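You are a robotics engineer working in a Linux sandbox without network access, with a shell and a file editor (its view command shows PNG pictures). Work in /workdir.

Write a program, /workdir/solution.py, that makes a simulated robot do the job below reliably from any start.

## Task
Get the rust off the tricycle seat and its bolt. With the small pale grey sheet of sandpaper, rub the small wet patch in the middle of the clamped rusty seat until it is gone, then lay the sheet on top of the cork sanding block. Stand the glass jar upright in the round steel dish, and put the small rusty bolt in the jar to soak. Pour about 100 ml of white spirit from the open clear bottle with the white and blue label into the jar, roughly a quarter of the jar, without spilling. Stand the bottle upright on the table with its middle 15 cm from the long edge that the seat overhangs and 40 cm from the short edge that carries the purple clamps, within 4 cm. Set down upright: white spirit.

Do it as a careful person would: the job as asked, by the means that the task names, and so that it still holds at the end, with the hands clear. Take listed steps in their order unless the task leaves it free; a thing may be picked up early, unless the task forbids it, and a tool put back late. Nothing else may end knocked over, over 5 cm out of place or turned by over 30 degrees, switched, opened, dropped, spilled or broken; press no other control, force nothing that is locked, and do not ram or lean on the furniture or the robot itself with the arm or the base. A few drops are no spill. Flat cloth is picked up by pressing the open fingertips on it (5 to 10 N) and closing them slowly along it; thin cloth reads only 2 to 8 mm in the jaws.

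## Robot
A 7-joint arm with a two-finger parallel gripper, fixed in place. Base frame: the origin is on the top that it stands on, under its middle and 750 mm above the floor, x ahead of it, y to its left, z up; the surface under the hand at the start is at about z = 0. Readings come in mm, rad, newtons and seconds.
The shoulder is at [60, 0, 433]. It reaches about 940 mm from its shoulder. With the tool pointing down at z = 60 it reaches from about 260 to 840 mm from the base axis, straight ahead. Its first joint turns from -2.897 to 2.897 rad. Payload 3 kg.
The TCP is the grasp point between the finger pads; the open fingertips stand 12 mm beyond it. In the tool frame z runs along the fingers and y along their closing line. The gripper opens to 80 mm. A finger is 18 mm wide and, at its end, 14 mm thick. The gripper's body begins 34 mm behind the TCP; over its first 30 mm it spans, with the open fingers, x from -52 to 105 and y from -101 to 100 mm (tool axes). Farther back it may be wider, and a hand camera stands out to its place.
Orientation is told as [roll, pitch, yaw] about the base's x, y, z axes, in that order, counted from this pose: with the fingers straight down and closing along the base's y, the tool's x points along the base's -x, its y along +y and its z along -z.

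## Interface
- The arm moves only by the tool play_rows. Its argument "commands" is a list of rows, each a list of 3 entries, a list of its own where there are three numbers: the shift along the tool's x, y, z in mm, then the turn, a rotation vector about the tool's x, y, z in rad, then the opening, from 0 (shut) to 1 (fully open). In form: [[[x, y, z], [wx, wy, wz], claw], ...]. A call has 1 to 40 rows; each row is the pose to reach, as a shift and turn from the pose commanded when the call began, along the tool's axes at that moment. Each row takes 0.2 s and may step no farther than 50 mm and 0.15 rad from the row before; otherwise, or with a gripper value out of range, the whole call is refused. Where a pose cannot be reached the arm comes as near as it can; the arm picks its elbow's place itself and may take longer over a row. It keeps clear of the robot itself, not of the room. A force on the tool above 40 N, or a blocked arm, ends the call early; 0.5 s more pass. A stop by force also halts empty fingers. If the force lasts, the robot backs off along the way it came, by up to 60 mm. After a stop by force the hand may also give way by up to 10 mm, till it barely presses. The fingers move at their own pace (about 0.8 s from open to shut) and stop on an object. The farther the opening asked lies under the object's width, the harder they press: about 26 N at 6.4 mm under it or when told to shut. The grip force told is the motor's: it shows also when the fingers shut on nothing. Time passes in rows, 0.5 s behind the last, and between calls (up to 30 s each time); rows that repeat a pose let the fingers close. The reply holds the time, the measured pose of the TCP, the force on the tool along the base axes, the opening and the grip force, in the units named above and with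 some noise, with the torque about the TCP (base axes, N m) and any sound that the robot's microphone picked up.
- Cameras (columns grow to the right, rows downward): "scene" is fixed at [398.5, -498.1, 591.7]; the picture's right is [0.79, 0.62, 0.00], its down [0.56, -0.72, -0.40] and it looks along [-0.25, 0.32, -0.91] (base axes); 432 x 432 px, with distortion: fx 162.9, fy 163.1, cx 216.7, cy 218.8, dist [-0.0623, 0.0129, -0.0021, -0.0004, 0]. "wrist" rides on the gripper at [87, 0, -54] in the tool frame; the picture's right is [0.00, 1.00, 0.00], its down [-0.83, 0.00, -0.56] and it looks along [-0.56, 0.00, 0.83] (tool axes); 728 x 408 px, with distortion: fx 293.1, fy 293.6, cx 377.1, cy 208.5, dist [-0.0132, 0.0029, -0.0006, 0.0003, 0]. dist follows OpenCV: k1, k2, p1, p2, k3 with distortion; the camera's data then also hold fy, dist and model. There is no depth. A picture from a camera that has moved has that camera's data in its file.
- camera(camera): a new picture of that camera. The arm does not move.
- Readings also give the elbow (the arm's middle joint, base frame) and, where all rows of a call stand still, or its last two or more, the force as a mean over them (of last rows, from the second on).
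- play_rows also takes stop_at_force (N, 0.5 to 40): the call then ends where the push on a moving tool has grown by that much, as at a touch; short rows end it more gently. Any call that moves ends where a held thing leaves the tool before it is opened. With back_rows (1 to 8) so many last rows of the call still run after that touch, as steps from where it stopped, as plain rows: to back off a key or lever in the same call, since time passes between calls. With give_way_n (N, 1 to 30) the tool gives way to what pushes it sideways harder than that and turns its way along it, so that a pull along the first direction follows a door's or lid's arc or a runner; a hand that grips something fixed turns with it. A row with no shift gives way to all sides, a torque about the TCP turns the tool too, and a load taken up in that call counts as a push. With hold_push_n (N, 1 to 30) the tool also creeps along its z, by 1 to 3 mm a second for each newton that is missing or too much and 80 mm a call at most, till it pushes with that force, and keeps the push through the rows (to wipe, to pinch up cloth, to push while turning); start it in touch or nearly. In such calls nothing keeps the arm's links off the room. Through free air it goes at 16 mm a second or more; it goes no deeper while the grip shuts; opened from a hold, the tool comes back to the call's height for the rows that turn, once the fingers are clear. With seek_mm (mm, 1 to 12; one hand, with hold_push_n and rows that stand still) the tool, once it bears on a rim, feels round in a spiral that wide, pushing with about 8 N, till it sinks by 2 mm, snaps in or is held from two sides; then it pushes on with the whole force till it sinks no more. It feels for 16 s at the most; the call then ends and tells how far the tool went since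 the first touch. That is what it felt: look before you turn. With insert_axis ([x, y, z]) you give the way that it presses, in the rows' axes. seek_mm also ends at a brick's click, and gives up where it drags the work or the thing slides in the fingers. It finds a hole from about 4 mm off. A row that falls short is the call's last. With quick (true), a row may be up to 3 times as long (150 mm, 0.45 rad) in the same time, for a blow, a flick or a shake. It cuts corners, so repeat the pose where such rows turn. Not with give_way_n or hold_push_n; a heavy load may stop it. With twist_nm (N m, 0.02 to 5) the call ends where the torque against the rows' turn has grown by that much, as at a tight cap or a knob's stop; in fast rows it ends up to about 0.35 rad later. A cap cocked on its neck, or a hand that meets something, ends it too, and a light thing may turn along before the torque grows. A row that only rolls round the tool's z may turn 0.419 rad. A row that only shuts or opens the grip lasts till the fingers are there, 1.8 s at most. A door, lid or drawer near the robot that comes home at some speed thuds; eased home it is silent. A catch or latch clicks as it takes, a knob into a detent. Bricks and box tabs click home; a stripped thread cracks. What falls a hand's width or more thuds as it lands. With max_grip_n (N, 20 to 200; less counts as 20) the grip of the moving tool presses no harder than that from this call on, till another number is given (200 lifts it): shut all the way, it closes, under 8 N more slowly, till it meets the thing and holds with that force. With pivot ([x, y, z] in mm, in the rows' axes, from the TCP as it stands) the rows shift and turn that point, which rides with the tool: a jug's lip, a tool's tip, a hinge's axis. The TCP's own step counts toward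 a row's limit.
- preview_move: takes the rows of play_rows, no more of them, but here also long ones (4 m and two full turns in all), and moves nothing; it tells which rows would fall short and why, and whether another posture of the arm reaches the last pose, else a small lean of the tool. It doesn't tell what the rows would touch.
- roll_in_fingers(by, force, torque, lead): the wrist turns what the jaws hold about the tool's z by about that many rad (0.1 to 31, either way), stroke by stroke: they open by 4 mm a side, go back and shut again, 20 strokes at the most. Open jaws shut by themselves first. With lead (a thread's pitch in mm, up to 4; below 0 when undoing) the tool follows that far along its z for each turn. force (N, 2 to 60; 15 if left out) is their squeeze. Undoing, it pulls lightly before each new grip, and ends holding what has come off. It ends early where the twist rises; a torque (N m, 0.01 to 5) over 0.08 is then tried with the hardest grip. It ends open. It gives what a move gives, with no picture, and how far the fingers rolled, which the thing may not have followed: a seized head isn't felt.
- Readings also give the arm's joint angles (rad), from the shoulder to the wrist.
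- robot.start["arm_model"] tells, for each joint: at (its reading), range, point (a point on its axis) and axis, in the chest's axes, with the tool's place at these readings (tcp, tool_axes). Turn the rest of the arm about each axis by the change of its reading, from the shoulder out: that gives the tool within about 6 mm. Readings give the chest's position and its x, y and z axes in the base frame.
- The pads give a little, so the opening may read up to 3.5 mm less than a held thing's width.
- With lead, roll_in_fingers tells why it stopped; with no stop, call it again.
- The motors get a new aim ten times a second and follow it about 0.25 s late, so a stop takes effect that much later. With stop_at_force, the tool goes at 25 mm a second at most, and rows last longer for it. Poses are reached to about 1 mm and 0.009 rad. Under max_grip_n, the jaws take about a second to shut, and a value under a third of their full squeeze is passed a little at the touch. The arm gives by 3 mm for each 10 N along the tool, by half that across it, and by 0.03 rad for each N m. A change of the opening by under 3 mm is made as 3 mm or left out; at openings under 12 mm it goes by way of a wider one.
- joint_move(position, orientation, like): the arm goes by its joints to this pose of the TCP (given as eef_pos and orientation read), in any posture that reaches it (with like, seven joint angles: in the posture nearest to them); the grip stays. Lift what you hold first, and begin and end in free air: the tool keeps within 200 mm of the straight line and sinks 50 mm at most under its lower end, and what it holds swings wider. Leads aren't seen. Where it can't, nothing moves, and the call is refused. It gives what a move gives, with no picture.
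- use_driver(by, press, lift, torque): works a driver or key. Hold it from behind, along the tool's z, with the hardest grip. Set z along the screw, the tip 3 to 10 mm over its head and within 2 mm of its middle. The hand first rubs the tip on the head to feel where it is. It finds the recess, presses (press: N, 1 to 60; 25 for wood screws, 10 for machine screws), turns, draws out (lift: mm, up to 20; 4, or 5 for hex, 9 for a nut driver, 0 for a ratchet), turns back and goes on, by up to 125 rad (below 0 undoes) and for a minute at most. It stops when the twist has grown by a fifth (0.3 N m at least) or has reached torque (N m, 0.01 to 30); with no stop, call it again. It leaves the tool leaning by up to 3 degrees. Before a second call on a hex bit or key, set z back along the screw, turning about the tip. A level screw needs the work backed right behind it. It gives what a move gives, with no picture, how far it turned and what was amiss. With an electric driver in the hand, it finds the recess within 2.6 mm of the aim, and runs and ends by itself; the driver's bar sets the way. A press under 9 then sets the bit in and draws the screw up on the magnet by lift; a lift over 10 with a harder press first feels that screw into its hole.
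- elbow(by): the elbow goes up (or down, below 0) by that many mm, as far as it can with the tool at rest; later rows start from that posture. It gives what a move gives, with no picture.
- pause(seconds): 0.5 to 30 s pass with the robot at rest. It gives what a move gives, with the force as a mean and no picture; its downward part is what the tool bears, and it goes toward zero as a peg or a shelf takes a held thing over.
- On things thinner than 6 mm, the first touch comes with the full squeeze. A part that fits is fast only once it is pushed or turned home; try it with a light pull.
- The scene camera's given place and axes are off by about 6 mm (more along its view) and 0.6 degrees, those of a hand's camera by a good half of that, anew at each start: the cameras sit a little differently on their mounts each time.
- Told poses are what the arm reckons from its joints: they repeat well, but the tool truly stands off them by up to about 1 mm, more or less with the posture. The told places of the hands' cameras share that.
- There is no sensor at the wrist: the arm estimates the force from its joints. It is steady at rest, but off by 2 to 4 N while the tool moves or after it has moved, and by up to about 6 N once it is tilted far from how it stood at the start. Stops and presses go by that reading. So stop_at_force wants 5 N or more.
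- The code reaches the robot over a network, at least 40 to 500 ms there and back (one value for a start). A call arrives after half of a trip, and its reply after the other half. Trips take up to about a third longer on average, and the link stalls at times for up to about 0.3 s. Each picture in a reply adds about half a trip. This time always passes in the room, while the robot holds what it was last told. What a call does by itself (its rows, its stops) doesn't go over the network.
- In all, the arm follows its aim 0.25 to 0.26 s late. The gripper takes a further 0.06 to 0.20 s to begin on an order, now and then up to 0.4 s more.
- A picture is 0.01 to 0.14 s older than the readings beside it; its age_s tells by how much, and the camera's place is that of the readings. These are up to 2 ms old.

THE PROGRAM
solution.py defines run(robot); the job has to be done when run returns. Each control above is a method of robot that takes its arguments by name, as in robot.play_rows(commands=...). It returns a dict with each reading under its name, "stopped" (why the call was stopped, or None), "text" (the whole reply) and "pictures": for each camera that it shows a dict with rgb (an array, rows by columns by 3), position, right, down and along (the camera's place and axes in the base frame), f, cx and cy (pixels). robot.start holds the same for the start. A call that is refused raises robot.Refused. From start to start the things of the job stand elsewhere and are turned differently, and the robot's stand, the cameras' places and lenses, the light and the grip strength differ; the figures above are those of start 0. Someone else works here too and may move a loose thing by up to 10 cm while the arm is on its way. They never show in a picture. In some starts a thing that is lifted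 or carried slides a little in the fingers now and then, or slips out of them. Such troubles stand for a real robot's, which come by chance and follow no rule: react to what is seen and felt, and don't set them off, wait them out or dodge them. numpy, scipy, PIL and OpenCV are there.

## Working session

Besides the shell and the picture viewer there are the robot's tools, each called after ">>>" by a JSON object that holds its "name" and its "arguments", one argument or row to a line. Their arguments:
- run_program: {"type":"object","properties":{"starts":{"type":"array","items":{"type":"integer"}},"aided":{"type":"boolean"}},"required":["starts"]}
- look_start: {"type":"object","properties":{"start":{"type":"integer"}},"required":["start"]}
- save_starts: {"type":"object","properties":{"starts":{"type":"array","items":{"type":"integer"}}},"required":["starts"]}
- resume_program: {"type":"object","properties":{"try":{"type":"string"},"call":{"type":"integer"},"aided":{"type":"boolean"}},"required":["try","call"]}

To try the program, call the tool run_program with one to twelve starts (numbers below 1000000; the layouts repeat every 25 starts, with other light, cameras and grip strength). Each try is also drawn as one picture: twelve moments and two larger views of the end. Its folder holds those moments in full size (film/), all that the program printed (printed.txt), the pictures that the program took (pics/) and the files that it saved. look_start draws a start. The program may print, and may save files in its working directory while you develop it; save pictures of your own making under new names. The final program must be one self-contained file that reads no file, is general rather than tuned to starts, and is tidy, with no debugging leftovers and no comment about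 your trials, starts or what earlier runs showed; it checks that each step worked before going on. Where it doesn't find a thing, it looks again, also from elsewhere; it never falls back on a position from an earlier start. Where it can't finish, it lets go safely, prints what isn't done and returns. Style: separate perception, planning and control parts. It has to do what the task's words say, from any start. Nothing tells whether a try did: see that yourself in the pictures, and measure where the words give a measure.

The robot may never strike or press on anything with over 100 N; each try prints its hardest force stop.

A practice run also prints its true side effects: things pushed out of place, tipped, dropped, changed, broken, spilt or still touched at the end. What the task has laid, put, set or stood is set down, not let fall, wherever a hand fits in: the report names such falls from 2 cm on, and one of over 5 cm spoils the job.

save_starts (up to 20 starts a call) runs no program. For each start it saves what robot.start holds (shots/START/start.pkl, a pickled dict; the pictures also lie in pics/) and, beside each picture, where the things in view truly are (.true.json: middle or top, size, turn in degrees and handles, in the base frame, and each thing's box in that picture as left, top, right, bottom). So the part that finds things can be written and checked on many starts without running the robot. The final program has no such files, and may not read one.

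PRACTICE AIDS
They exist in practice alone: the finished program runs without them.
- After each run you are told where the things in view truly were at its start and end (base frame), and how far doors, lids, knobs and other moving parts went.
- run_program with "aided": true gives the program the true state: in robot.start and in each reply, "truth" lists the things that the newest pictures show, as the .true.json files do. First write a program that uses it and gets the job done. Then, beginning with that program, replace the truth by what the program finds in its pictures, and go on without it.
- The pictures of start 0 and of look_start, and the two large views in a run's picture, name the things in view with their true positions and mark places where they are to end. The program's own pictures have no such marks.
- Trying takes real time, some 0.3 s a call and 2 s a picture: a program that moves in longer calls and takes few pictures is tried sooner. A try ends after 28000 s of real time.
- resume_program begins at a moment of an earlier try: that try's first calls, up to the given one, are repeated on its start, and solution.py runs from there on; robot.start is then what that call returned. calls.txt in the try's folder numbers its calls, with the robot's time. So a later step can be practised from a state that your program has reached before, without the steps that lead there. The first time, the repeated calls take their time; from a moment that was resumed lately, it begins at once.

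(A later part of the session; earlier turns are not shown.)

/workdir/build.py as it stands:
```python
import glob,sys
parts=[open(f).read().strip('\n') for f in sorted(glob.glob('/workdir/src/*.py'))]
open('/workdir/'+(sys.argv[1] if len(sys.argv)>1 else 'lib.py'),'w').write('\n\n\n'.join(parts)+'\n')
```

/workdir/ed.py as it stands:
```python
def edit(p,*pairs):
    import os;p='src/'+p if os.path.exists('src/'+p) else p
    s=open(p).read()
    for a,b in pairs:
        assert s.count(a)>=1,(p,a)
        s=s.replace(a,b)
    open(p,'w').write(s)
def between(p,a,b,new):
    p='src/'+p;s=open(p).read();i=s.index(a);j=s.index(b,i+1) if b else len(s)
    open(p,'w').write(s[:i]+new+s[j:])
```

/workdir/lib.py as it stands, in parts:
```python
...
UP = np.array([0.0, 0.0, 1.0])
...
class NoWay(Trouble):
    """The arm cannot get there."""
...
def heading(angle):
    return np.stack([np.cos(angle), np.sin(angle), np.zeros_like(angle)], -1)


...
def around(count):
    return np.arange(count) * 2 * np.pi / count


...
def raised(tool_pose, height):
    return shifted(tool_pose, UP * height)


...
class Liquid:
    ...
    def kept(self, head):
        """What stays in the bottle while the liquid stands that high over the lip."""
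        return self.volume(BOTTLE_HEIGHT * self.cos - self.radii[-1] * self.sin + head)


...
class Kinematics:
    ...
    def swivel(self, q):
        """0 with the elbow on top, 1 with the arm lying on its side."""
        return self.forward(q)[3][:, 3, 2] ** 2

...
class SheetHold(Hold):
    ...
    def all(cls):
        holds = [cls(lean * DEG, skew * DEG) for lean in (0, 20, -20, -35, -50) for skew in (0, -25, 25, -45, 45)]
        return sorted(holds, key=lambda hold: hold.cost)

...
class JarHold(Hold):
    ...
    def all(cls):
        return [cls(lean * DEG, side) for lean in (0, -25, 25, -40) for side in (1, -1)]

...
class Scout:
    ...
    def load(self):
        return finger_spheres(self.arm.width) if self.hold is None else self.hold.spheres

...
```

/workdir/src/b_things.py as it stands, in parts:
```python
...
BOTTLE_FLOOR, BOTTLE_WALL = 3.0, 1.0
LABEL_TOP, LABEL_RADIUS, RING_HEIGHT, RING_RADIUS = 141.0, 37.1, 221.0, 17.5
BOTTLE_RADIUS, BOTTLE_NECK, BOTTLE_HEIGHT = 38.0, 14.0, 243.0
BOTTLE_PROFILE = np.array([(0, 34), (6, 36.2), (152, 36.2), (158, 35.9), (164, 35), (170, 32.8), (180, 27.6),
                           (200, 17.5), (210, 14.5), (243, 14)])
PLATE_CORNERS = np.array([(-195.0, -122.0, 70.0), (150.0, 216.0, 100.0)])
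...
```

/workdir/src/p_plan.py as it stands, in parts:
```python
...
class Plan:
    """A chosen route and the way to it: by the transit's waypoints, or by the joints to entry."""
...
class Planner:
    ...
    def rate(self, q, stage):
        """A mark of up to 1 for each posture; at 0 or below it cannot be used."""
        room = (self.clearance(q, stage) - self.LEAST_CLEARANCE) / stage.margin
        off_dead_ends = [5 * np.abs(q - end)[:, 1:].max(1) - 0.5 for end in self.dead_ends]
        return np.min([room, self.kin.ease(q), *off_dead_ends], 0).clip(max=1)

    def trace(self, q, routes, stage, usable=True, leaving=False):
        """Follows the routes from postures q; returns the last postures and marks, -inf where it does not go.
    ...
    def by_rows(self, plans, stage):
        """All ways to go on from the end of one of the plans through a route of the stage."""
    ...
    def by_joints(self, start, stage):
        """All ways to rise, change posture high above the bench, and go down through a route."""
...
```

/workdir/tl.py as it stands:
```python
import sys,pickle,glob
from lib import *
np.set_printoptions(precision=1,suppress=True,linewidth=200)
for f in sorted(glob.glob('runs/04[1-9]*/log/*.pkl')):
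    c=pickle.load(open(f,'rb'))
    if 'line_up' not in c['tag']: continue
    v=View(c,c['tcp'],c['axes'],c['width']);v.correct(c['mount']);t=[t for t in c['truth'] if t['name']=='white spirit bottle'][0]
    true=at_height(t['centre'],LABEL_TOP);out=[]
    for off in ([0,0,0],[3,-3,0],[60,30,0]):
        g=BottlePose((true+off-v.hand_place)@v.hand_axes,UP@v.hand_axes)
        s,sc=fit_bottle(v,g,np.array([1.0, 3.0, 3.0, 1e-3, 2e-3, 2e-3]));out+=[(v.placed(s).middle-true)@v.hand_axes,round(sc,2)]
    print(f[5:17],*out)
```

```bash
cd /workdir && export OMP_NUM_THREADS=1 OPENBLAS_NUM_THREADS=1 && python - <<'E'
from ed import *
edit('src/b_things.py',
('(0, 34), (6, 36.2), (152, 36.2), (158, 35.9), (164, 35), (170, 32.8), (180, 27.6),\n                           (200, 17.5)','(0, 34), (6, 36.8), (152, 36.8), (158, 36.5), (164, 35.6), (170, 33.3), (180, 28),\n                           (200, 17.8)'),
('141.0, 37.1,','141.0, 37.7,'))
edit('tl.py',('([0,0,0],[3,-3,0],[60,30,0])','([3,-3,0],)'))
E
python build.py; python tl.py | cut -c1-60; python tg.py 043_start102 043_start104 043_start121 043_start123 042_start115| sed 's/  */ /g' | awk '/^runs/{printf "\n%s\n",$0;next} {n++; if(n%4==1)print; else printf "   V %s %s",$(NF-2),$(NF-1)}'
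```

```text
042_start100 [ 0.   0.3 -0.8] 2.27
042_start104 [ 0.3 -0.1 -3.6] 3.01
042_start104 [-0.7  1.6 -0.2] 2.96
042_start104 [-1.8  0.7  2.1] 2.89
042_start104 [-2.2  0.8  2.3] 2.84
042_start112 [ 0.3 -0.1  0.4] 2.54
042_start112 [-0.2  1.7  0.9] 2.71
042_start115 [-1.5  2.  -2.4] 2.58
043_start102 [ 0.5  1.5 -2.1] 2.54
043_start104 [ 0.4  0.6 -4.1] 2.98
043_start112 [-0.  -0.1  0.7] 2.37
043_start121 [ 0.2 -0.9 -2. ] 2.61
043_start123 [ 1.  -0.9 -0.8] 2.54

runs/043_start102
40 s1.68 [-0.6 -0. 1.3] [ 0.2 -0.9] tilt 76.1 76 V 145.0 1.00 0.75
   V 145.0 1.51   V 132.5 1.34   V 135.0 1.5844 s1.80 [-0.5 -0.1 0.7] [ 0.5 -1.4] tilt 94.1 94 V 75.0 1.42 0.99
   V 72.5 1.31   V 82.5 1.58   V 42.5 1.4048 s1.77 [-0.3 -0.3 1.1] [ 0.4 -1.3] tilt 90.1 90 V 37.5 1.55 0.85
   V 45.0 1.21
runs/043_start104
   V 135.0 0.77   V 147.5 0.9141 s2.15 [-1. 0.6 0.5] [ 0.3 -1.1] tilt 85.9 86 V 137.5 1.27 0.83
   V 130.0 1.35   V 77.5 1.50   V 80.0 0.9245 s2.36 [-0.5 0.3 0.6] [ 0.6 -1.3] tilt 85.0 85 V 80.0 0.88 0.81

runs/043_start121
   V 142.5 0.75   V 142.5 1.37   V 145.0 1.2458 s1.58 [-1.6 0.7 -0.3] [ 0.5 -0.9] tilt 87.6 88 V 135.0 1.63 0.75
   V 87.5 1.42   V 85.0 1.38   V 95.0 1.3562 s1.64 [-0.9 0.6 -0.2] [ 0.6 -1.3] tilt 93.2 94 V 52.5 1.45 0.76
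   V 47.5 1.50   V 57.5 0.90
runs/043_start123
   V 140.0 0.7640 s1.95 [-2.8 -1.2 2.5] [-0.1 -1.5] tilt 82.3 82 V 140.0 1.19 0.58
   V 140.0 1.28   V 135.0 1.26   V 75.0 1.2544 s2.02 [-3. -0.1 2.4] [-0.4 -1.7] tilt 88.7 89 V 82.5 1.11 0.74
   V 90.0 1.13   V 52.5 1.46   V 52.5 1.1648 s2.08 [-2.7 -1. 3. ] [-0.5 -1.8] tilt 85.3 86 V 65.0 1.05 0.62
   V 42.5 1.35   V 40.0 1.09   V 55.0 0.94
runs/042_start115
43 s1.52 [0.6 1.5 0.3] [-0.3 0.7] tilt 75.6 76 V 142.5 0.82 0.67
   V 142.5 1.35   V 135.0 1.49   V 135.0 1.3647 s1.41 [0.5 0.6 0.1] [-0.4 0.5] tilt 93.2 94 V 77.5 1.28 0.83
   V 75.0 1.45   V 85.0 1.31   V 42.5 1.1651 s1.60 [-0.3 0.8 0.8] [-0.4 0.4] tilt 89.6 90 V 45.0 1.29 0.79
   V 52.5 1.02
```

```bash
cd /workdir && export OMP_NUM_THREADS=1 OPENBLAS_NUM_THREADS=1 && python - <<'E'
from ed import *
between('p_plan.py','    def search(self',None,'''    def detours(self, start, stage):
        """Plans that only bring the hand to other free places near by, to set out from."""
        here = start.route[-1]
        shifts = [np.zeros(3), *heading(around(8)) * 130]
        ways = np.array([[here, raised(here, rise), here + np.r_[shift + UP * rise, turn, 0, 0]]
                         for rise in (0, 90, 180) for shift in shifts for turn in (0.0, -0.8, 0.8)])
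        q, marks = self.trace(np.tile(start.posture, (len(ways), 1)), ways, stage.on_the_way, leaving=True)
        marks += self.rate(q, stage.on_the_way) - 2.5
        return self.best_few([Plan(-1, way[-1:], posture, mark, way)
                              for way, posture, mark in zip(ways, q, marks) if mark > -np.inf])

    def best_few(self, plans):
        beam = []
        for plan in sorted(plans, key=lambda plan: -plan.mark):
            if len(beam) < self.BEAM and all(np.abs(plan.posture - kept.posture).max() > 0.25 for kept in beam):
                beam.append(plan)
        return beam

    def search(self, beam, stages):
        """How many of the stages can be done one after another, and the best plan for the last of them."""
        for depth, stage in enumerate(stages):
            plans = self.by_rows(beam, stage)
            if stage.may_jump:
                plans += [plan for before in beam[:2] for plan in self.by_joints(before, stage)]
            if not plans:
                return depth, beam[0]
            costs = np.broadcast_to(stage.costs, len(stage.routes))
            for plan in plans:
                plan.mark -= costs[plan.index] + 0.5 * self.kin.swivel(plan.posture)[0]
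            beam = self.best_few(plans)
        return len(stages), beam[0]

    def best_way(self, starts, ways):
        """The index of the way that goes farthest and best, and the plan for its first stage, or None."""
        results = []
        for stages in ways:
            to_beat = self.GOOD_MARK * len(stages) - np.min(stages[0].costs)
            if any(depth == len(stages) and plan.mark > to_beat for depth, plan in results):
                break
            results.append(self.search(starts, stages))
        way = max(range(len(results)), key=lambda k: (results[k][0], results[k][1].mark))
        depth, plan = results[way]
        for _ in range(depth - 1):
            plan = plan.before
        return way, plan if depth else None

    def choose(self, here, q, ways):
        """Of several ways, each a list of stages, the index of the best and the plan for its first stage."""
        start = Plan(-1, here[None], q)
        way, plan = self.best_way([start], ways)
        if plan is None and not ways[0][0].may_jump and (starts := self.detours(start, ways[0][0])):
            way, plan = self.best_way(starts, ways)
        if plan is None:
            raise NoWay("there is no clear way for the arm")
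        if plan.before is not start:
            plan.transit = np.vstack([plan.before.transit, plan.transit])
        return way, plan
''')
E
python build.py; cat > /tmp/t.py <<'E'
import sys;sys.path.insert(0,'/workdir')
from mock import *
np.set_printoptions(precision=1,suppress=True,linewidth=200)
for f in sorted(glob.glob('runs/04*/noway.pkl')):
    P,here,q,ways=pickle.load(open(f,'rb'));t=time.time()
    try: w,p=P.choose(here,q,ways);print(f,w,round(p.mark,2),p.transit[:3].tolist() and p.transit[2]-p.transit[0],time.time()-t)
    except NoWay: print(f,'noway',ways[0][0].may_jump,time.time()-t)
E
python /tmp/t.py; cat mock_hooks.py
```

```text
runs/041_start0/noway.pkl noway True 0.8243513107299805
runs/041_start12/noway.pkl noway True 3.4273712635040283
runs/041_start15/noway.pkl noway True 0.6960959434509277
runs/041_start4/noway.pkl noway False 2.468780755996704
runs/042_start100/noway.pkl noway True 3.6878502368927
runs/042_start104/noway.pkl noway False 6.076668977737427
runs/042_start112/noway.pkl 0 0.07 [-91.9  91.9   0.   -0.8   0.    0. ] 6.214268684387207
runs/043_start104/noway.pkl noway True 0.22600436210632324
runs/043_start112/noway.pkl 0 1.14 [ 91.9  91.9 180.    0.8   0.    0. ] 1.6020629405975342
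runs/043_start123/noway.pkl noway True 0.23059916496276855
job.inspect_seat=seat
def gauge(tilts,least,most):
    for t in tilts: job.pouring.tip(t)
    return (140. if job.pouring.full is None else 42.),1
job.pouring.gauge=gauge

class FakePatch:
    place=W(-619,239,16)
    def rest(s,v): return 0,s.place
def find_patch(): seat(W(-630,235,16));return FakePatch()
job.find_patch=find_patch
```

```bash
cd /workdir && export OMP_NUM_THREADS=1 OPENBLAS_NUM_THREADS=1 && cat > mv.py <<'E'
"""mv.py runglobs: things that changed place between pictures while the hand was not near"""
import sys,pickle,glob,numpy as np
for g in sys.argv[1:]:
  for run in sorted(glob.glob('runs/'+g)):
    last={};out=[]
    for f in sorted(glob.glob(run+'/log/*.pkl')):
        c=pickle.load(open(f,'rb'));k=int(f[-7:-4])
        for t in c['truth'] or []:
            if 'centre' not in t: continue
            p=np.array(t['centre'],float);n=t['name']
            if n in last and 4<np.linalg.norm(p-last[n][0]) and abs(p[2]-last[n][0][2])<2 and np.linalg.norm(p-c['tcp'])>60: out.append(f"{n} {np.linalg.norm(p-last[n][0]):.0f}mm #{last[n][1]}-{k} {c['tag'][:22]}")
            last[n]=(p,k)
    print(run[5:],out)
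E
python mv.py '036*' '04[1-3]*'
```

```text
036_start2 ['battery pack 185mm #0-0 survey/survey_along', 'battery pack 185mm #0-1 survey/survey_along', 'battery pack 185mm #1-1 survey/survey_along', 'battery pack 185mm #1-2 survey/survey_along', 'battery pack 185mm #2-2 survey/survey_along', 'battery pack 185mm #2-3 survey/survey_along', 'battery pack 185mm #3-3 survey/survey_along', 'battery pack 185mm #3-4 survey/survey_along', 'battery pack 185mm #4-4 survey/survey_along', 'battery pack 185mm #4-5 survey/survey_along', 'battery pack 185mm #5-5 survey/survey_along', 'battery pack 185mm #5-6 survey/survey_along', 'battery pack 185mm #6-6 survey/survey_along', 'battery pack 185mm #6-7 survey/survey_along', 'battery pack 185mm #7-10 survey/survey_along', 'battery pack 185mm #10-11 survey/survey_along', 'battery pack 185mm #11-11 survey/survey_along', 'battery pack 185mm #11-14 survey/survey_along', 'battery pack 185mm #16-16 survey/survey_along', 'battery pack 185mm #16-17 survey/survey_along', 'battery pack 185mm #17-17 survey/survey_along', 'battery pack 185mm #17-21 rub_patch/take_sheet/p', 'battery pack 185mm #21-21 rub_patch/take_sheet/p']
036_start31 ['battery pack 185mm #14-14 survey/survey_along', 'battery pack 185mm #14-15 survey/survey_along', 'battery pack 185mm #15-15 survey/survey_along', 'battery pack 185mm #16-16 survey/survey_along', 'battery pack 185mm #16-17 survey/survey_along', 'battery pack 185mm #17-17 survey/survey_along', 'battery pack 185mm #20-20 clear_doubts/locate/fi', 'battery pack 185mm #20-21 clear_doubts/locate/fi', 'battery pack 185mm #21-21 clear_doubts/locate/fi']
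036_start5 ['battery pack 185mm #10-10 survey/survey_along', 'battery pack 185mm #10-11 survey/survey_along', 'battery pack 185mm #11-11 survey/survey_along', 'battery pack 185mm #11-14 survey/survey_along', 'battery pack 185mm #15-15 survey/survey_along', 'battery pack 185mm #15-16 survey/survey_along', 'battery pack 185mm #22-22 rub_patch/take_sheet/p', 'battery pack 185mm #24-24 lay_sheet/approach/fin', 'battery pack 185mm #24-25 lay_sheet/see/find', 'battery pack 185mm #25-25 lay_sheet/see/find']
041_start0 ['battery pack 185mm #2-2 survey/survey_along', 'battery pack 185mm #2-3 survey/survey_along', 'battery pack 185mm #3-3 survey/survey_along', 'battery pack 185mm #3-4 survey/survey_along', 'battery pack 185mm #4-4 survey/survey_along', 'battery pack 185mm #4-5 survey/survey_along', 'battery pack 185mm #10-10 survey/survey_along', 'battery pack 185mm #11-11 survey/survey_along', 'battery pack 185mm #11-14 survey/survey_along', 'battery pack 185mm #14-14 survey/survey_along', 'battery pack 185mm #14-15 survey/survey_along', 'battery pack 185mm #15-15 survey/survey_along', 'battery pack 185mm #16-16 survey/survey_along', 'battery pack 185mm #16-17 survey/survey_along', 'battery pack 185mm #21-21 clear_doubts/locate/fi', 'battery pack 185mm #22-23 clear_doubts/locate/fi', 'battery pack 185mm #23-24 clear_doubts/locate/fi', 'battery pack 185mm #24-24 clear_doubts/locate/fi', 'battery pack 185mm #25-26 clear_doubts/locate/fi']
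041_start12 ['battery pack 185mm #10-10 survey/survey_along', 'battery pack 185mm #10-11 survey/survey_along', 'battery pack 185mm #11-11 survey/survey_along', 'battery pack 185mm #11-14 survey/survey_along', 'battery pack 185mm #14-14 survey/survey_along', 'battery pack 185mm #14-15 survey/survey_along', 'battery pack 185mm #15-15 survey/survey_along', 'battery pack 185mm #15-16 survey/survey_along', 'battery pack 185mm #16-16 survey/survey_along', 'battery pack 185mm #17-17 survey/survey_along']
041_start15 ['battery pack 185mm #14-14 survey/survey_along', 'battery pack 185mm #14-15 survey/survey_along', 'battery pack 185mm #15-16 survey/survey_along', 'battery pack 185mm #16-16 survey/survey_along', 'battery pack 185mm #16-17 survey/survey_along', 'battery pack 185mm #17-17 survey/survey_along', 'battery pack 185mm #17-21 rub_patch/take_sheet/p', 'battery pack 185mm #21-21 rub_patch/take_sheet/p', 'battery pack 185mm #21-25 stand_jar/pick/approac', 'battery pack 185mm #26-26 stand_jar/approach/fin', 'battery pack 185mm #26-27 stand_jar/see/find/vie', 'battery pack 185mm #27-27 stand_jar/see/find/vie', 'battery pack 185mm #27-28 soak_bolt/pick/approac', 'battery pack 185mm #29-29 soak_bolt/approach/fin', 'battery pack 185mm #29-30 soak_bolt/see/find/vie', 'battery pack 185mm #30-30 soak_bolt/see/find/vie', 'battery pack 185mm #30-31 soak_bolt/see/locate/f', 'battery pack 185mm #31-31 soak_bolt/see/locate/f', 'battery pack 185mm #31-32 soak_bolt/see/locate/f', 'battery pack 185mm #32-32 soak_bolt/see/locate/f', 'battery pack 185mm #32-33 soak_bolt/see/locate/f', 'battery pack 185mm #33-33 soak_bolt/see/locate/f', 'battery pack 185mm #34-34 soak_bolt/see/locate/f', 'cordless drill 49mm #34-35 soak_bolt/see/locate/f', 'battery pack 59mm #34-35 soak_bolt/see/locate/f', 'battery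 pack 231mm #35-35 soak_bolt/see/locate/f', 'cordless drill wire brush 39mm #34-35 soak_bolt/see/locate/f', 'battery pack 231mm #35-36 soak_bolt/see/locate/f', 'cordless drill reversing slider 56mm #32-37 soak_bolt/see/locate/f', 'battery pack 231mm #37-38 soak_bolt/see/locate/f']
041_start4 ['battery pack 186mm #10-10 survey/survey_along', 'battery pack 186mm #10-11 survey/survey_along', 'battery pack 186mm #11-11 survey/survey_along', 'battery pack 186mm #11-14 survey/survey_along', 'battery pack 186mm #14-14 survey/survey_along', 'battery pack 186mm #14-15 survey/survey_along', 'battery pack 186mm #15-15 survey/survey_along', 'battery pack 186mm #15-16 survey/survey_along', 'battery pack 186mm #16-16 survey/survey_along', 'battery pack 186mm #16-17 survey/survey_along', 'battery pack 186mm #17-20 clear_doubts/locate/fi', 'battery pack 186mm #20-20 clear_doubts/locate/fi', 'battery pack 186mm #22-24 lay_sheet/approach/fin', 'battery pack 186mm #24-24 lay_sheet/approach/fin', 'battery pack 186mm #24-25 lay_sheet/see/find/vie', 'battery pack 186mm #25-25 lay_sheet/see/find/vie']
042_start100 ['battery pack 185mm #3-3 survey/views_along/vie', 'battery pack 185mm #3-4 survey/views_along/vie', 'battery pack 185mm #4-4 survey/views_along/vie', 'battery pack 185mm #4-10 survey/views_along/vie', 'battery pack 185mm #10-10 survey/views_along/vie', 'battery pack 185mm #11-11 survey/views_along/vie', 'battery pack 185mm #19-20 survey/tour/views_alon', 'battery pack 185mm #22-22 survey/tour/views_alon', 'battery pack 185mm #22-23 survey/tour/views_alon', 'battery pack 185mm #23-23 survey/tour/views_alon', 'battery pack 185mm #23-27 rub_patch/take_sheet/p', 'battery pack 185mm #27-27 rub_patch/take_sheet/p', 'battery pack 185mm #30-30 lay_sheet/see/find/vie', 'battery pack 185mm #31-31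 stand_jar/make_room/pi', 'rusty bolt 281mm #31-32 stand_jar/make_room/se', 'battery pack 185mm #31-32 stand_jar/make_room/se', 'battery pack 185mm #32-32 stand_jar/make_room/se', 'battery pack 185mm #32-34 stand_jar/approach/fin', 'battery pack 185mm #34-34 stand_jar/approach/fin', 'battery pack 185mm #34-35 stand_jar/see/find/vie', 'battery pack 185mm #35-35 stand_jar/see/find/vie', 'battery pack 185mm #35-36 soak_bolt/pick/approac', 'battery pack 185mm #36-36 soak_bolt/pick/approac', 'battery pack 185mm #36-37 soak_bolt/drop_bolt/ap', 'battery pack 185mm #37-37 soak_bolt/drop_bolt/ap', 'battery pack 185mm #37-38 soak_bolt/see/find/vie', 'battery pack 185mm #38-38 soak_bolt/see/find/vie', 'battery pack 185mm #40-40 pour/pick/line_up', 'battery pack 185mm #41-41 pour/gauge', 'battery pack 185mm #41-42 pour/gauge', 'battery pack 185mm #42-42 pour/gauge', 'battery pack 185mm #42-43 pour/gauge', 'battery pack 185mm #43-43 pour/gauge', 'battery pack 185mm #43-44 pour/gauge', 'battery pack 185mm #44-44 pour/gauge', 'battery pack 185mm #44-45 pour/pour_once/gauge', 'battery pack 185mm #45-45 pour/pour_once/gauge', 'battery pack 185mm #45-46 pour/pour_once/gauge', 'battery pack 185mm #46-46 pour/pour_once/gauge', 'battery pack 185mm #46-47 pour/pour_once/gauge', 'battery pack 185mm #47-47 pour/pour_once/gauge', 'battery pack 185mm #47-48 pour/pour_once/gauge', 'battery pack 185mm #48-48 pour/pour_once/gauge', 'battery pack 185mm #49-49 pour/pour_once/gauge', 'battery pack 185mm #49-50 pour/pour_once/gauge', 'battery pack 185mm #50-50 pour/pour_once/gauge', 'battery pack 185mm #50-51 stand_bottle/see/find/', 'battery pack 185mm #51-51 stand_bottle/see/find/']
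042_start104 ['battery pack 186mm #10-10 survey/views_along/vie', 'battery pack 186mm #10-11 survey/views_along/vie', 'battery pack 186mm #11-11 survey/views_along/vie', 'battery pack 186mm #11-16 survey/tour/views_alon', 'battery pack 186mm #18-18 survey/tour/views_alon', 'battery pack 186mm #19-20 survey/tour/views_alon', 'battery pack 186mm #21-21 survey/tour/views_alon', 'battery pack 186mm #21-22 survey/tour/views_alon', 'battery pack 186mm #27-29 lay_sheet/approach/fin', 'battery pack 186mm #29-29 lay_sheet/approach/fin', 'battery pack 186mm #29-30 lay_sheet/see/find/vie', 'battery pack 186mm #30-30 lay_sheet/see/find/vie', 'battery pack 186mm #33-33 stand_jar/see/find/vie', 'battery pack 186mm #33-34 soak_bolt/pick/approac', 'battery pack 186mm #36-37 pour/pick/approach/fin', 'battery pack 186mm #38-38 pour/pick/line_up', 'white spirit bottle 7mm #38-39 clear_doubts/locate/fi', 'battery pack 186mm #38-39 clear_doubts/locate/fi', 'white spirit bottle 6mm #41-42 clear_doubts/locate/fi', 'white spirit bottle 6mm #44-45 clear_doubts/locate/fi']
042_start112 ['battery pack 185mm #2-2 survey/views_along/vie', 'battery pack 185mm #2-3 survey/views_along/vie', 'battery pack 185mm #4-4 survey/views_along/vie', 'battery pack 185mm #4-5 survey/views_along/vie', 'battery pack 185mm #6-10 survey/views_along/vie', 'battery pack 185mm #10-10 survey/views_along/vie', 'battery pack 185mm #10-11 survey/views_along/vie', 'battery pack 185mm #11-11 survey/views_along/vie', 'battery pack 185mm #11-16 survey/tour/views_alon', 'battery pack 185mm #16-16 survey/tour/views_alon', 'battery pack 185mm #16-17 survey/tour/views_alon', 'battery pack 185mm #18-18 survey/tour/views_alon', 'battery pack 185mm #19-19 survey/tour/views_alon', 'battery pack 185mm #23-23 survey/tour/views_alon', 'battery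 pack 185mm #23-27 rub_patch/take_sheet/p', 'battery pack 185mm #27-27 rub_patch/take_sheet/p', 'battery pack 185mm #29-29 lay_sheet/approach/fin', 'battery pack 185mm #29-30 lay_sheet/see/find/vie', 'battery pack 185mm #30-30 lay_sheet/see/find/vie', 'battery pack 185mm #33-33 stand_jar/see/find/vie', 'battery pack 185mm #33-34 soak_bolt/pick/approac', 'battery pack 185mm #34-34 soak_bolt/pick/approac', 'battery pack 185mm #34-35 soak_bolt/drop_bolt/ap', 'battery pack 185mm #36-37 pour/pick/approach/fin', 'battery pack 185mm #37-37 pour/pick/approach/fin', 'battery pack 185mm #37-38 pour/pick/line_up', 'battery pack 185mm #38-38 pour/pick/line_up', 'white spirit bottle 55mm #38-39 clear_doubts/locate/fi', 'battery pack 185mm #38-39 clear_doubts/locate/fi', 'battery pack 185mm #39-39 clear_doubts/locate/fi', 'battery pack 185mm #39-40 pour/pick/approach/fin', 'battery pack 185mm #40-40 pour/pick/approach/fin', 'battery pack 185mm #40-41 pour/pick/line_up', 'battery pack 185mm #41-41 pour/pick/line_up', 'battery pack 185mm #60-61 stand_bottle/see/find/', 'battery pack 185mm #61-61 stand_bottle/see/find/']
042_start115 ['battery pack 185mm #11-11 survey/views_along/vie', 'battery pack 185mm #18-18 survey/tour/views_alon', 'battery pack 185mm #19-20 survey/tour/views_alon', 'glass jar 9mm #31-32 clear_doubts/locate/fi', 'glass jar 86mm #33-34 clear_doubts/locate/fi', 'battery pack 185mm #36-36 stand_jar/approach/fin', 'battery pack 185mm #36-37 stand_jar/see/find/vie', 'battery pack 185mm #37-37 stand_jar/see/find/vie', 'battery pack 185mm #37-38 soak_bolt/pick/approac', 'battery pack 185mm #39-39 soak_bolt/drop_bolt/ap', 'battery pack 185mm #39-40 soak_bolt/see/find/vie', 'battery pack 185mm #40-40 soak_bolt/see/find/vie', 'battery pack 185mm #41-41 pour/pick/approach/fin',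 'battery pack 185mm #41-42 pour/pick/line_up', 'battery pack 185mm #42-42 pour/pick/line_up', 'battery pack 185mm #43-43 pour/gauge', 'battery pack 185mm #43-44 pour/gauge', 'battery pack 185mm #44-44 pour/gauge', 'battery pack 185mm #44-45 pour/gauge', 'battery pack 185mm #45-45 pour/gauge', 'battery pack 185mm #45-46 pour/gauge', 'battery pack 185mm #46-46 pour/gauge', 'battery pack 185mm #46-47 pour/pour_once/gauge', 'battery pack 185mm #47-47 pour/pour_once/gauge', 'battery pack 185mm #47-48 pour/pour_once/gauge', 'battery pack 185mm #48-48 pour/pour_once/gauge', 'battery pack 185mm #48-49 pour/pour_once/gauge', 'battery pack 185mm #49-49 pour/pour_once/gauge', 'battery pack 185mm #49-50 pour/pour_once/gauge', 'battery pack 185mm #50-50 pour/pour_once/gauge', 'battery pack 185mm #50-51 pour/pour_once/gauge', 'battery pack 185mm #51-51 pour/pour_once/gauge', 'battery pack 185mm #51-52 pour/pour_once/gauge', 'battery pack 185mm #52-52 pour/pour_once/gauge', 'battery pack 185mm #53-53 stand_bottle/see/find/']
042_start121 ['battery pack 185mm #11-13 survey/views_along/vie', 'battery pack 185mm #13-16 survey/tour/views_alon', 'battery pack 185mm #16-16 survey/tour/views_alon', 'battery pack 185mm #16-17 survey/tour/views_alon', 'battery pack 185mm #17-17 survey/tour/views_alon', 'battery pack 185mm #18-18 survey/tour/views_alon', 'battery pack 185mm #18-19 survey/tour/views_alon', 'battery pack 185mm #19-20 survey/tour/views_alon', 'battery pack 185mm #21-21 survey/tour/views_alon', 'battery pack 185mm #21-22 survey/tour/views_alon', 'battery pack 185mm #22-22 survey/tour/views_alon', 'battery pack 185mm #22-23 survey/tour/views_alon', 'battery pack 185mm #23-23 survey/tour/views_alon', 'battery pack 185mm #23-26 clear_doubts/locate/fi', 'battery pack 185mm #30-30 clear_doubts/locate/pl',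 'battery pack 185mm #30-31 clear_doubts/locate/pl', 'battery pack 185mm #31-31 clear_doubts/locate/pl', 'battery pack 185mm #32-32 clear_doubts/locate/pl', 'battery pack 185mm #32-33 clear_doubts/locate/pl', 'battery pack 185mm #33-34 clear_doubts/locate/pl', 'battery pack 185mm #35-35 clear_doubts/locate/pl', 'battery pack 185mm #35-36 clear_doubts/locate/pl', 'battery pack 185mm #36-36 clear_doubts/locate/pl', 'battery pack 185mm #36-37 clear_doubts/locate/pl', 'battery pack 185mm #37-37 clear_doubts/locate/pl', 'battery pack 185mm #37-40 clear_doubts/locate/fi']
043_start102 ['battery pack 185mm #18-18 survey/tour/views_alon', 'battery pack 185mm #19-20 survey/tour/views_alon', 'battery pack 185mm #27-27 rub_patch/take_sheet/p', 'battery pack 185mm #31-33 stand_jar/approach/fin', 'battery pack 185mm #33-33 stand_jar/approach/fin', 'battery pack 185mm #33-34 stand_jar/see/find/vie', 'battery pack 185mm #35-35 soak_bolt/pick/approac', 'battery pack 185mm #35-36 soak_bolt/drop_bolt/ap', 'battery pack 185mm #38-38 pour/pick/approach/fin', 'battery pack 185mm #38-39 pour/pick/line_up', 'battery pack 185mm #39-39 pour/pick/line_up', 'battery pack 185mm #39-40 pour/gauge', 'battery pack 185mm #40-40 pour/gauge', 'battery pack 185mm #40-41 pour/gauge', 'battery pack 185mm #41-41 pour/gauge', 'battery pack 185mm #41-42 pour/gauge', 'battery pack 185mm #42-42 pour/gauge', 'battery pack 185mm #42-43 pour/gauge', 'battery pack 185mm #43-43 pour/gauge', 'battery pack 185mm #43-44 pour/pour_once/gauge', 'battery pack 185mm #44-44 pour/pour_once/gauge', 'battery pack 185mm #44-45 pour/pour_once/gauge', 'battery pack 185mm #45-45 pour/pour_once/gauge', 'battery pack 185mm #45-46 pour/pour_once/gauge', 'battery pack 185mm #46-46 pour/pour_once/gauge', 'battery pack 185mm #46-47 pour/pour_once/gauge',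 'battery pack 185mm #47-47 pour/pour_once/gauge', 'battery pack 185mm #47-48 pour/pour_once/gauge', 'battery pack 185mm #48-48 pour/pour_once/gauge', 'battery pack 185mm #48-49 pour/pour_once/gauge', 'battery pack 185mm #49-49 pour/pour_once/gauge', 'battery pack 185mm #50-50 stand_bottle/see/find/']
043_start104 ['battery pack 186mm #10-10 survey/views_along/vie', 'battery pack 186mm #10-11 survey/views_along/vie', 'battery pack 186mm #11-11 survey/views_along/vie', 'battery pack 186mm #11-16 survey/tour/views_alon', 'battery pack 186mm #18-18 survey/tour/views_alon', 'battery pack 186mm #19-20 survey/tour/views_alon', 'battery pack 186mm #21-21 survey/tour/views_alon', 'battery pack 186mm #21-22 survey/tour/views_alon', 'battery pack 186mm #27-29 lay_sheet/approach/fin', 'battery pack 186mm #29-29 lay_sheet/approach/fin', 'battery pack 186mm #29-30 lay_sheet/see/find/vie', 'battery pack 186mm #30-30 lay_sheet/see/find/vie', 'battery pack 186mm #33-33 stand_jar/see/find/vie', 'battery pack 186mm #33-34 soak_bolt/pick/approac', 'battery pack 186mm #36-37 pour/pick/approach/fin', 'battery pack 186mm #38-39 pour/gauge', 'battery pack 186mm #39-39 pour/gauge', 'battery pack 186mm #39-40 pour/gauge', 'battery pack 186mm #40-40 pour/gauge', 'battery pack 186mm #40-41 pour/gauge', 'battery pack 186mm #41-41 pour/gauge', 'battery pack 186mm #41-42 pour/gauge', 'battery pack 186mm #42-42 pour/gauge', 'battery pack 186mm #42-43 pour/pour_once/gauge', 'battery pack 186mm #43-43 pour/pour_once/gauge', 'battery pack 186mm #43-44 pour/pour_once/gauge', 'battery pack 186mm #44-44 pour/pour_once/gauge', 'battery pack 186mm #44-45 pour/pour_once/gauge', 'battery pack 186mm #45-45 pour/pour_once/gauge', 'battery pack 186mm #46-47 ']
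043_start112 ['battery pack 185mm #2-2 survey/views_along/vie', 'battery pack 185mm #2-3 survey/views_along/vie', 'battery pack 185mm #4-4 survey/views_along/vie', 'battery pack 185mm #4-5 survey/views_along/vie', 'battery pack 185mm #6-10 survey/views_along/vie', 'battery pack 185mm #10-10 survey/views_along/vie', 'battery pack 185mm #10-11 survey/views_along/vie', 'battery pack 185mm #11-11 survey/views_along/vie', 'battery pack 185mm #11-16 survey/tour/views_alon', 'battery pack 185mm #16-16 survey/tour/views_alon', 'battery pack 185mm #16-17 survey/tour/views_alon', 'battery pack 185mm #18-18 survey/tour/views_alon', 'battery pack 185mm #19-19 survey/tour/views_alon', 'battery pack 185mm #23-23 survey/tour/views_alon', 'battery pack 185mm #23-27 rub_patch/take_sheet/p', 'battery pack 185mm #27-27 rub_patch/take_sheet/p', 'battery pack 185mm #30-30 lay_sheet/see/find/vie', 'battery pack 185mm #33-33 stand_jar/see/find/vie', 'battery pack 185mm #33-34 soak_bolt/pick/approac', 'battery pack 185mm #34-34 soak_bolt/pick/approac', 'battery pack 185mm #34-35 soak_bolt/drop_bolt/ap', 'battery pack 185mm #35-35 soak_bolt/drop_bolt/ap', 'battery pack 185mm #35-36 soak_bolt/see/find/vie', 'battery pack 185mm #36-36 soak_bolt/see/find/vie', 'battery pack 185mm #37-37 pour/pick/approach/fin', 'battery pack 185mm #37-38 pour/pick/line_up', 'battery pack 185mm #38-38 pour/pick/line_up', 'wire brush 4mm #51-52 clear_doubts/locate/fi', 'battery pack 185mm #56-56 clear_doubts/locate/pl', 'battery pack 185mm #56-57 clear_doubts/locate/pl', 'battery pack 185mm #57-57 clear_doubts/locate/pl', 'battery pack 185mm #57-58 clear_doubts/locate/pl', 'battery pack 185mm #58-58 clear_doubts/locate/pl', 'battery pack 185mm #58-59 clear_doubts/locate/pl', 'battery pack 185mm #59-59 clear_doubts/locate/pl',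 'battery pack 185mm #59-60 clear_doubts/locate/pl', 'battery pack 185mm #61-66 clear_doubts/locate/fi', 'battery pack 185mm #66-67 clear_doubts/locate/fi', 'battery pack 185mm #67-74 clear_doubts/locate/pl', 'battery pack 185mm #76-78 clear_doubts/locate/pl', 'battery pack 185mm #78-78 clear_doubts/locate/pl', 'battery pack 185mm #78-79 clear_doubts/locate/pl', 'battery pack 185mm #79-79 clear_doubts/locate/pl', 'battery pack 185mm #83-84 clear_doubts/locate/fi', 'battery pack 185mm #84-84 clear_doubts/locate/fi', 'battery pack 185mm #91-91 clear_doubts/locate/pl', 'battery pack 185mm #91-92 clear_doubts/locate/pl', 'battery pack 185mm #92-92 clear_doubts/locate/pl', 'battery pack 185mm #101-102 clear_doubts/locate/fi', 'battery pack 185mm #105-106 ']
043_start121 ['battery pack 185mm #11-13 survey/views_along/vie', 'battery pack 185mm #13-16 survey/tour/views_alon', 'battery pack 185mm #16-16 survey/tour/views_alon', 'battery pack 185mm #16-17 survey/tour/views_alon', 'battery pack 185mm #17-17 survey/tour/views_alon', 'battery pack 185mm #18-18 survey/tour/views_alon', 'battery pack 185mm #18-19 survey/tour/views_alon', 'battery pack 185mm #19-20 survey/tour/views_alon', 'battery pack 185mm #21-21 survey/tour/views_alon', 'battery pack 185mm #21-22 survey/tour/views_alon', 'battery pack 185mm #22-22 survey/tour/views_alon', 'battery pack 185mm #22-23 survey/tour/views_alon', 'battery pack 185mm #23-23 survey/tour/views_alon', 'battery pack 185mm #23-26 clear_doubts/locate/fi', 'battery pack 185mm #27-30 clear_doubts/locate/pl', 'battery pack 185mm #30-30 clear_doubts/locate/pl', 'battery pack 185mm #31-31 clear_doubts/locate/pl', 'battery pack 185mm #31-32 clear_doubts/locate/pl', 'battery pack 185mm #32-32 clear_doubts/locate/pl', 'battery pack 185mm #32-33 clear_doubts/locate/pl',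 'battery pack 185mm #33-33 clear_doubts/locate/pl', 'battery pack 185mm #33-34 clear_doubts/locate/pl', 'battery pack 185mm #37-37 clear_doubts/locate/pl', 'battery pack 185mm #37-40 clear_doubts/locate/fi', 'battery pack 185mm #40-40 clear_doubts/locate/fi', 'battery pack 185mm #40-42 rub_patch/take_sheet/p', 'battery pack 185mm #42-42 rub_patch/take_sheet/p', 'battery pack 185mm #45-45 lay_sheet/approach/fin', 'battery pack 185mm #45-46 lay_sheet/see/find/vie', 'battery pack 185mm #46-46 lay_sheet/see/find/vie', 'battery pack 185mm #47-47 stand_jar/pick/approac', 'battery pack 185mm #47-48 stand_jar/approach/fin', 'battery pack 185mm #50-50 soak_bolt/pick/approac', 'battery pack 185mm #50-51 soak_bolt/drop_bolt/ap', 'battery pack 185mm #52-53 pour/pick/approach/fin', 'battery pack 185mm #53-53 pour/pick/approach/fin', 'battery pack 185mm #53-54 pour/pick/line_up', 'battery pack 185mm #54-54 pour/pick/line_up', 'battery pack 185mm #64-65 stand_bottle/see/find/', 'battery pack 185mm #65-66 ', 'battery pack 185mm #66-66 ', 'battery pack 185mm #66-67 ', 'battery pack 185mm #67-67 ', 'battery pack 185mm #67-68 ']
043_start123 ['battery pack 185mm #7-11 survey/views_along/vie', 'battery pack 185mm #11-12 survey/views_along/vie', 'battery pack 185mm #17-17 survey/tour/views_alon', 'battery pack 185mm #17-18 survey/tour/views_alon', 'battery pack 185mm #20-22 survey/tour/views_alon', 'battery pack 185mm #22-22 survey/tour/views_alon', 'battery pack 185mm #22-23 survey/tour/views_alon', 'battery pack 185mm #23-23 survey/tour/views_alon', 'battery pack 185mm #23-27 rub_patch/take_sheet/p', 'battery pack 185mm #27-27 rub_patch/take_sheet/p', 'battery pack 185mm #29-29 lay_sheet/approach/fin', 'battery pack 185mm #29-30 lay_sheet/see/find/vie', 'battery pack 185mm #30-30 lay_sheet/see/find/vie',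 'battery pack 185mm #32-32 stand_jar/approach/fin', 'battery pack 185mm #32-33 stand_jar/see/find/vie', 'battery pack 185mm #33-33 stand_jar/see/find/vie', 'battery pack 185mm #33-34 soak_bolt/pick/approac', 'battery pack 185mm #35-35 soak_bolt/drop_bolt/ap', 'battery pack 185mm #35-36 soak_bolt/see/find/vie', 'battery pack 185mm #36-36 soak_bolt/see/find/vie', 'battery pack 185mm #37-37 pour/pick/approach/fin', 'battery pack 185mm #37-38 pour/pick/line_up', 'battery pack 185mm #38-38 pour/pick/line_up', 'battery pack 185mm #39-39 pour/gauge', 'battery pack 185mm #39-40 pour/gauge', 'battery pack 185mm #40-40 pour/gauge', 'battery pack 185mm #40-41 pour/gauge', 'battery pack 185mm #41-41 pour/gauge', 'battery pack 185mm #41-42 pour/gauge', 'battery pack 185mm #42-42 pour/gauge', 'battery pack 185mm #42-43 pour/pour_once/gauge', 'battery pack 185mm #43-43 pour/pour_once/gauge', 'battery pack 185mm #43-44 pour/pour_once/gauge', 'battery pack 185mm #44-44 pour/pour_once/gauge', 'battery pack 185mm #44-45 pour/pour_once/gauge', 'battery pack 185mm #45-45 pour/pour_once/gauge', 'battery pack 185mm #45-46 pour/pour_once/gauge', 'battery pack 185mm #46-46 pour/pour_once/gauge', 'battery pack 185mm #46-47 pour/pour_once/gauge', 'battery pack 185mm #47-47 pour/pour_once/gauge', 'battery pack 185mm #47-48 pour/pour_once/gauge', 'battery pack 185mm #48-48 pour/pour_once/gauge', 'battery pack 185mm #48-49 pour/pour_once/gauge', 'battery pack 185mm #49-49 pour/pour_once/gauge', 'battery pack 185mm #49-50 pour/pour_once/gauge', 'battery pack 185mm #50-50 pour/pour_once/gauge', 'battery pack 185mm #50-51 pour/pour_once/gauge', 'battery pack 185mm #51-51 pour/pour_once/gauge', 'battery pack 185mm #52-53 ', 'battery pack 185mm #53-53 ', 'battery pack 185mm #53-54 ', 'battery pack 185mm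 #54-54 ']
```

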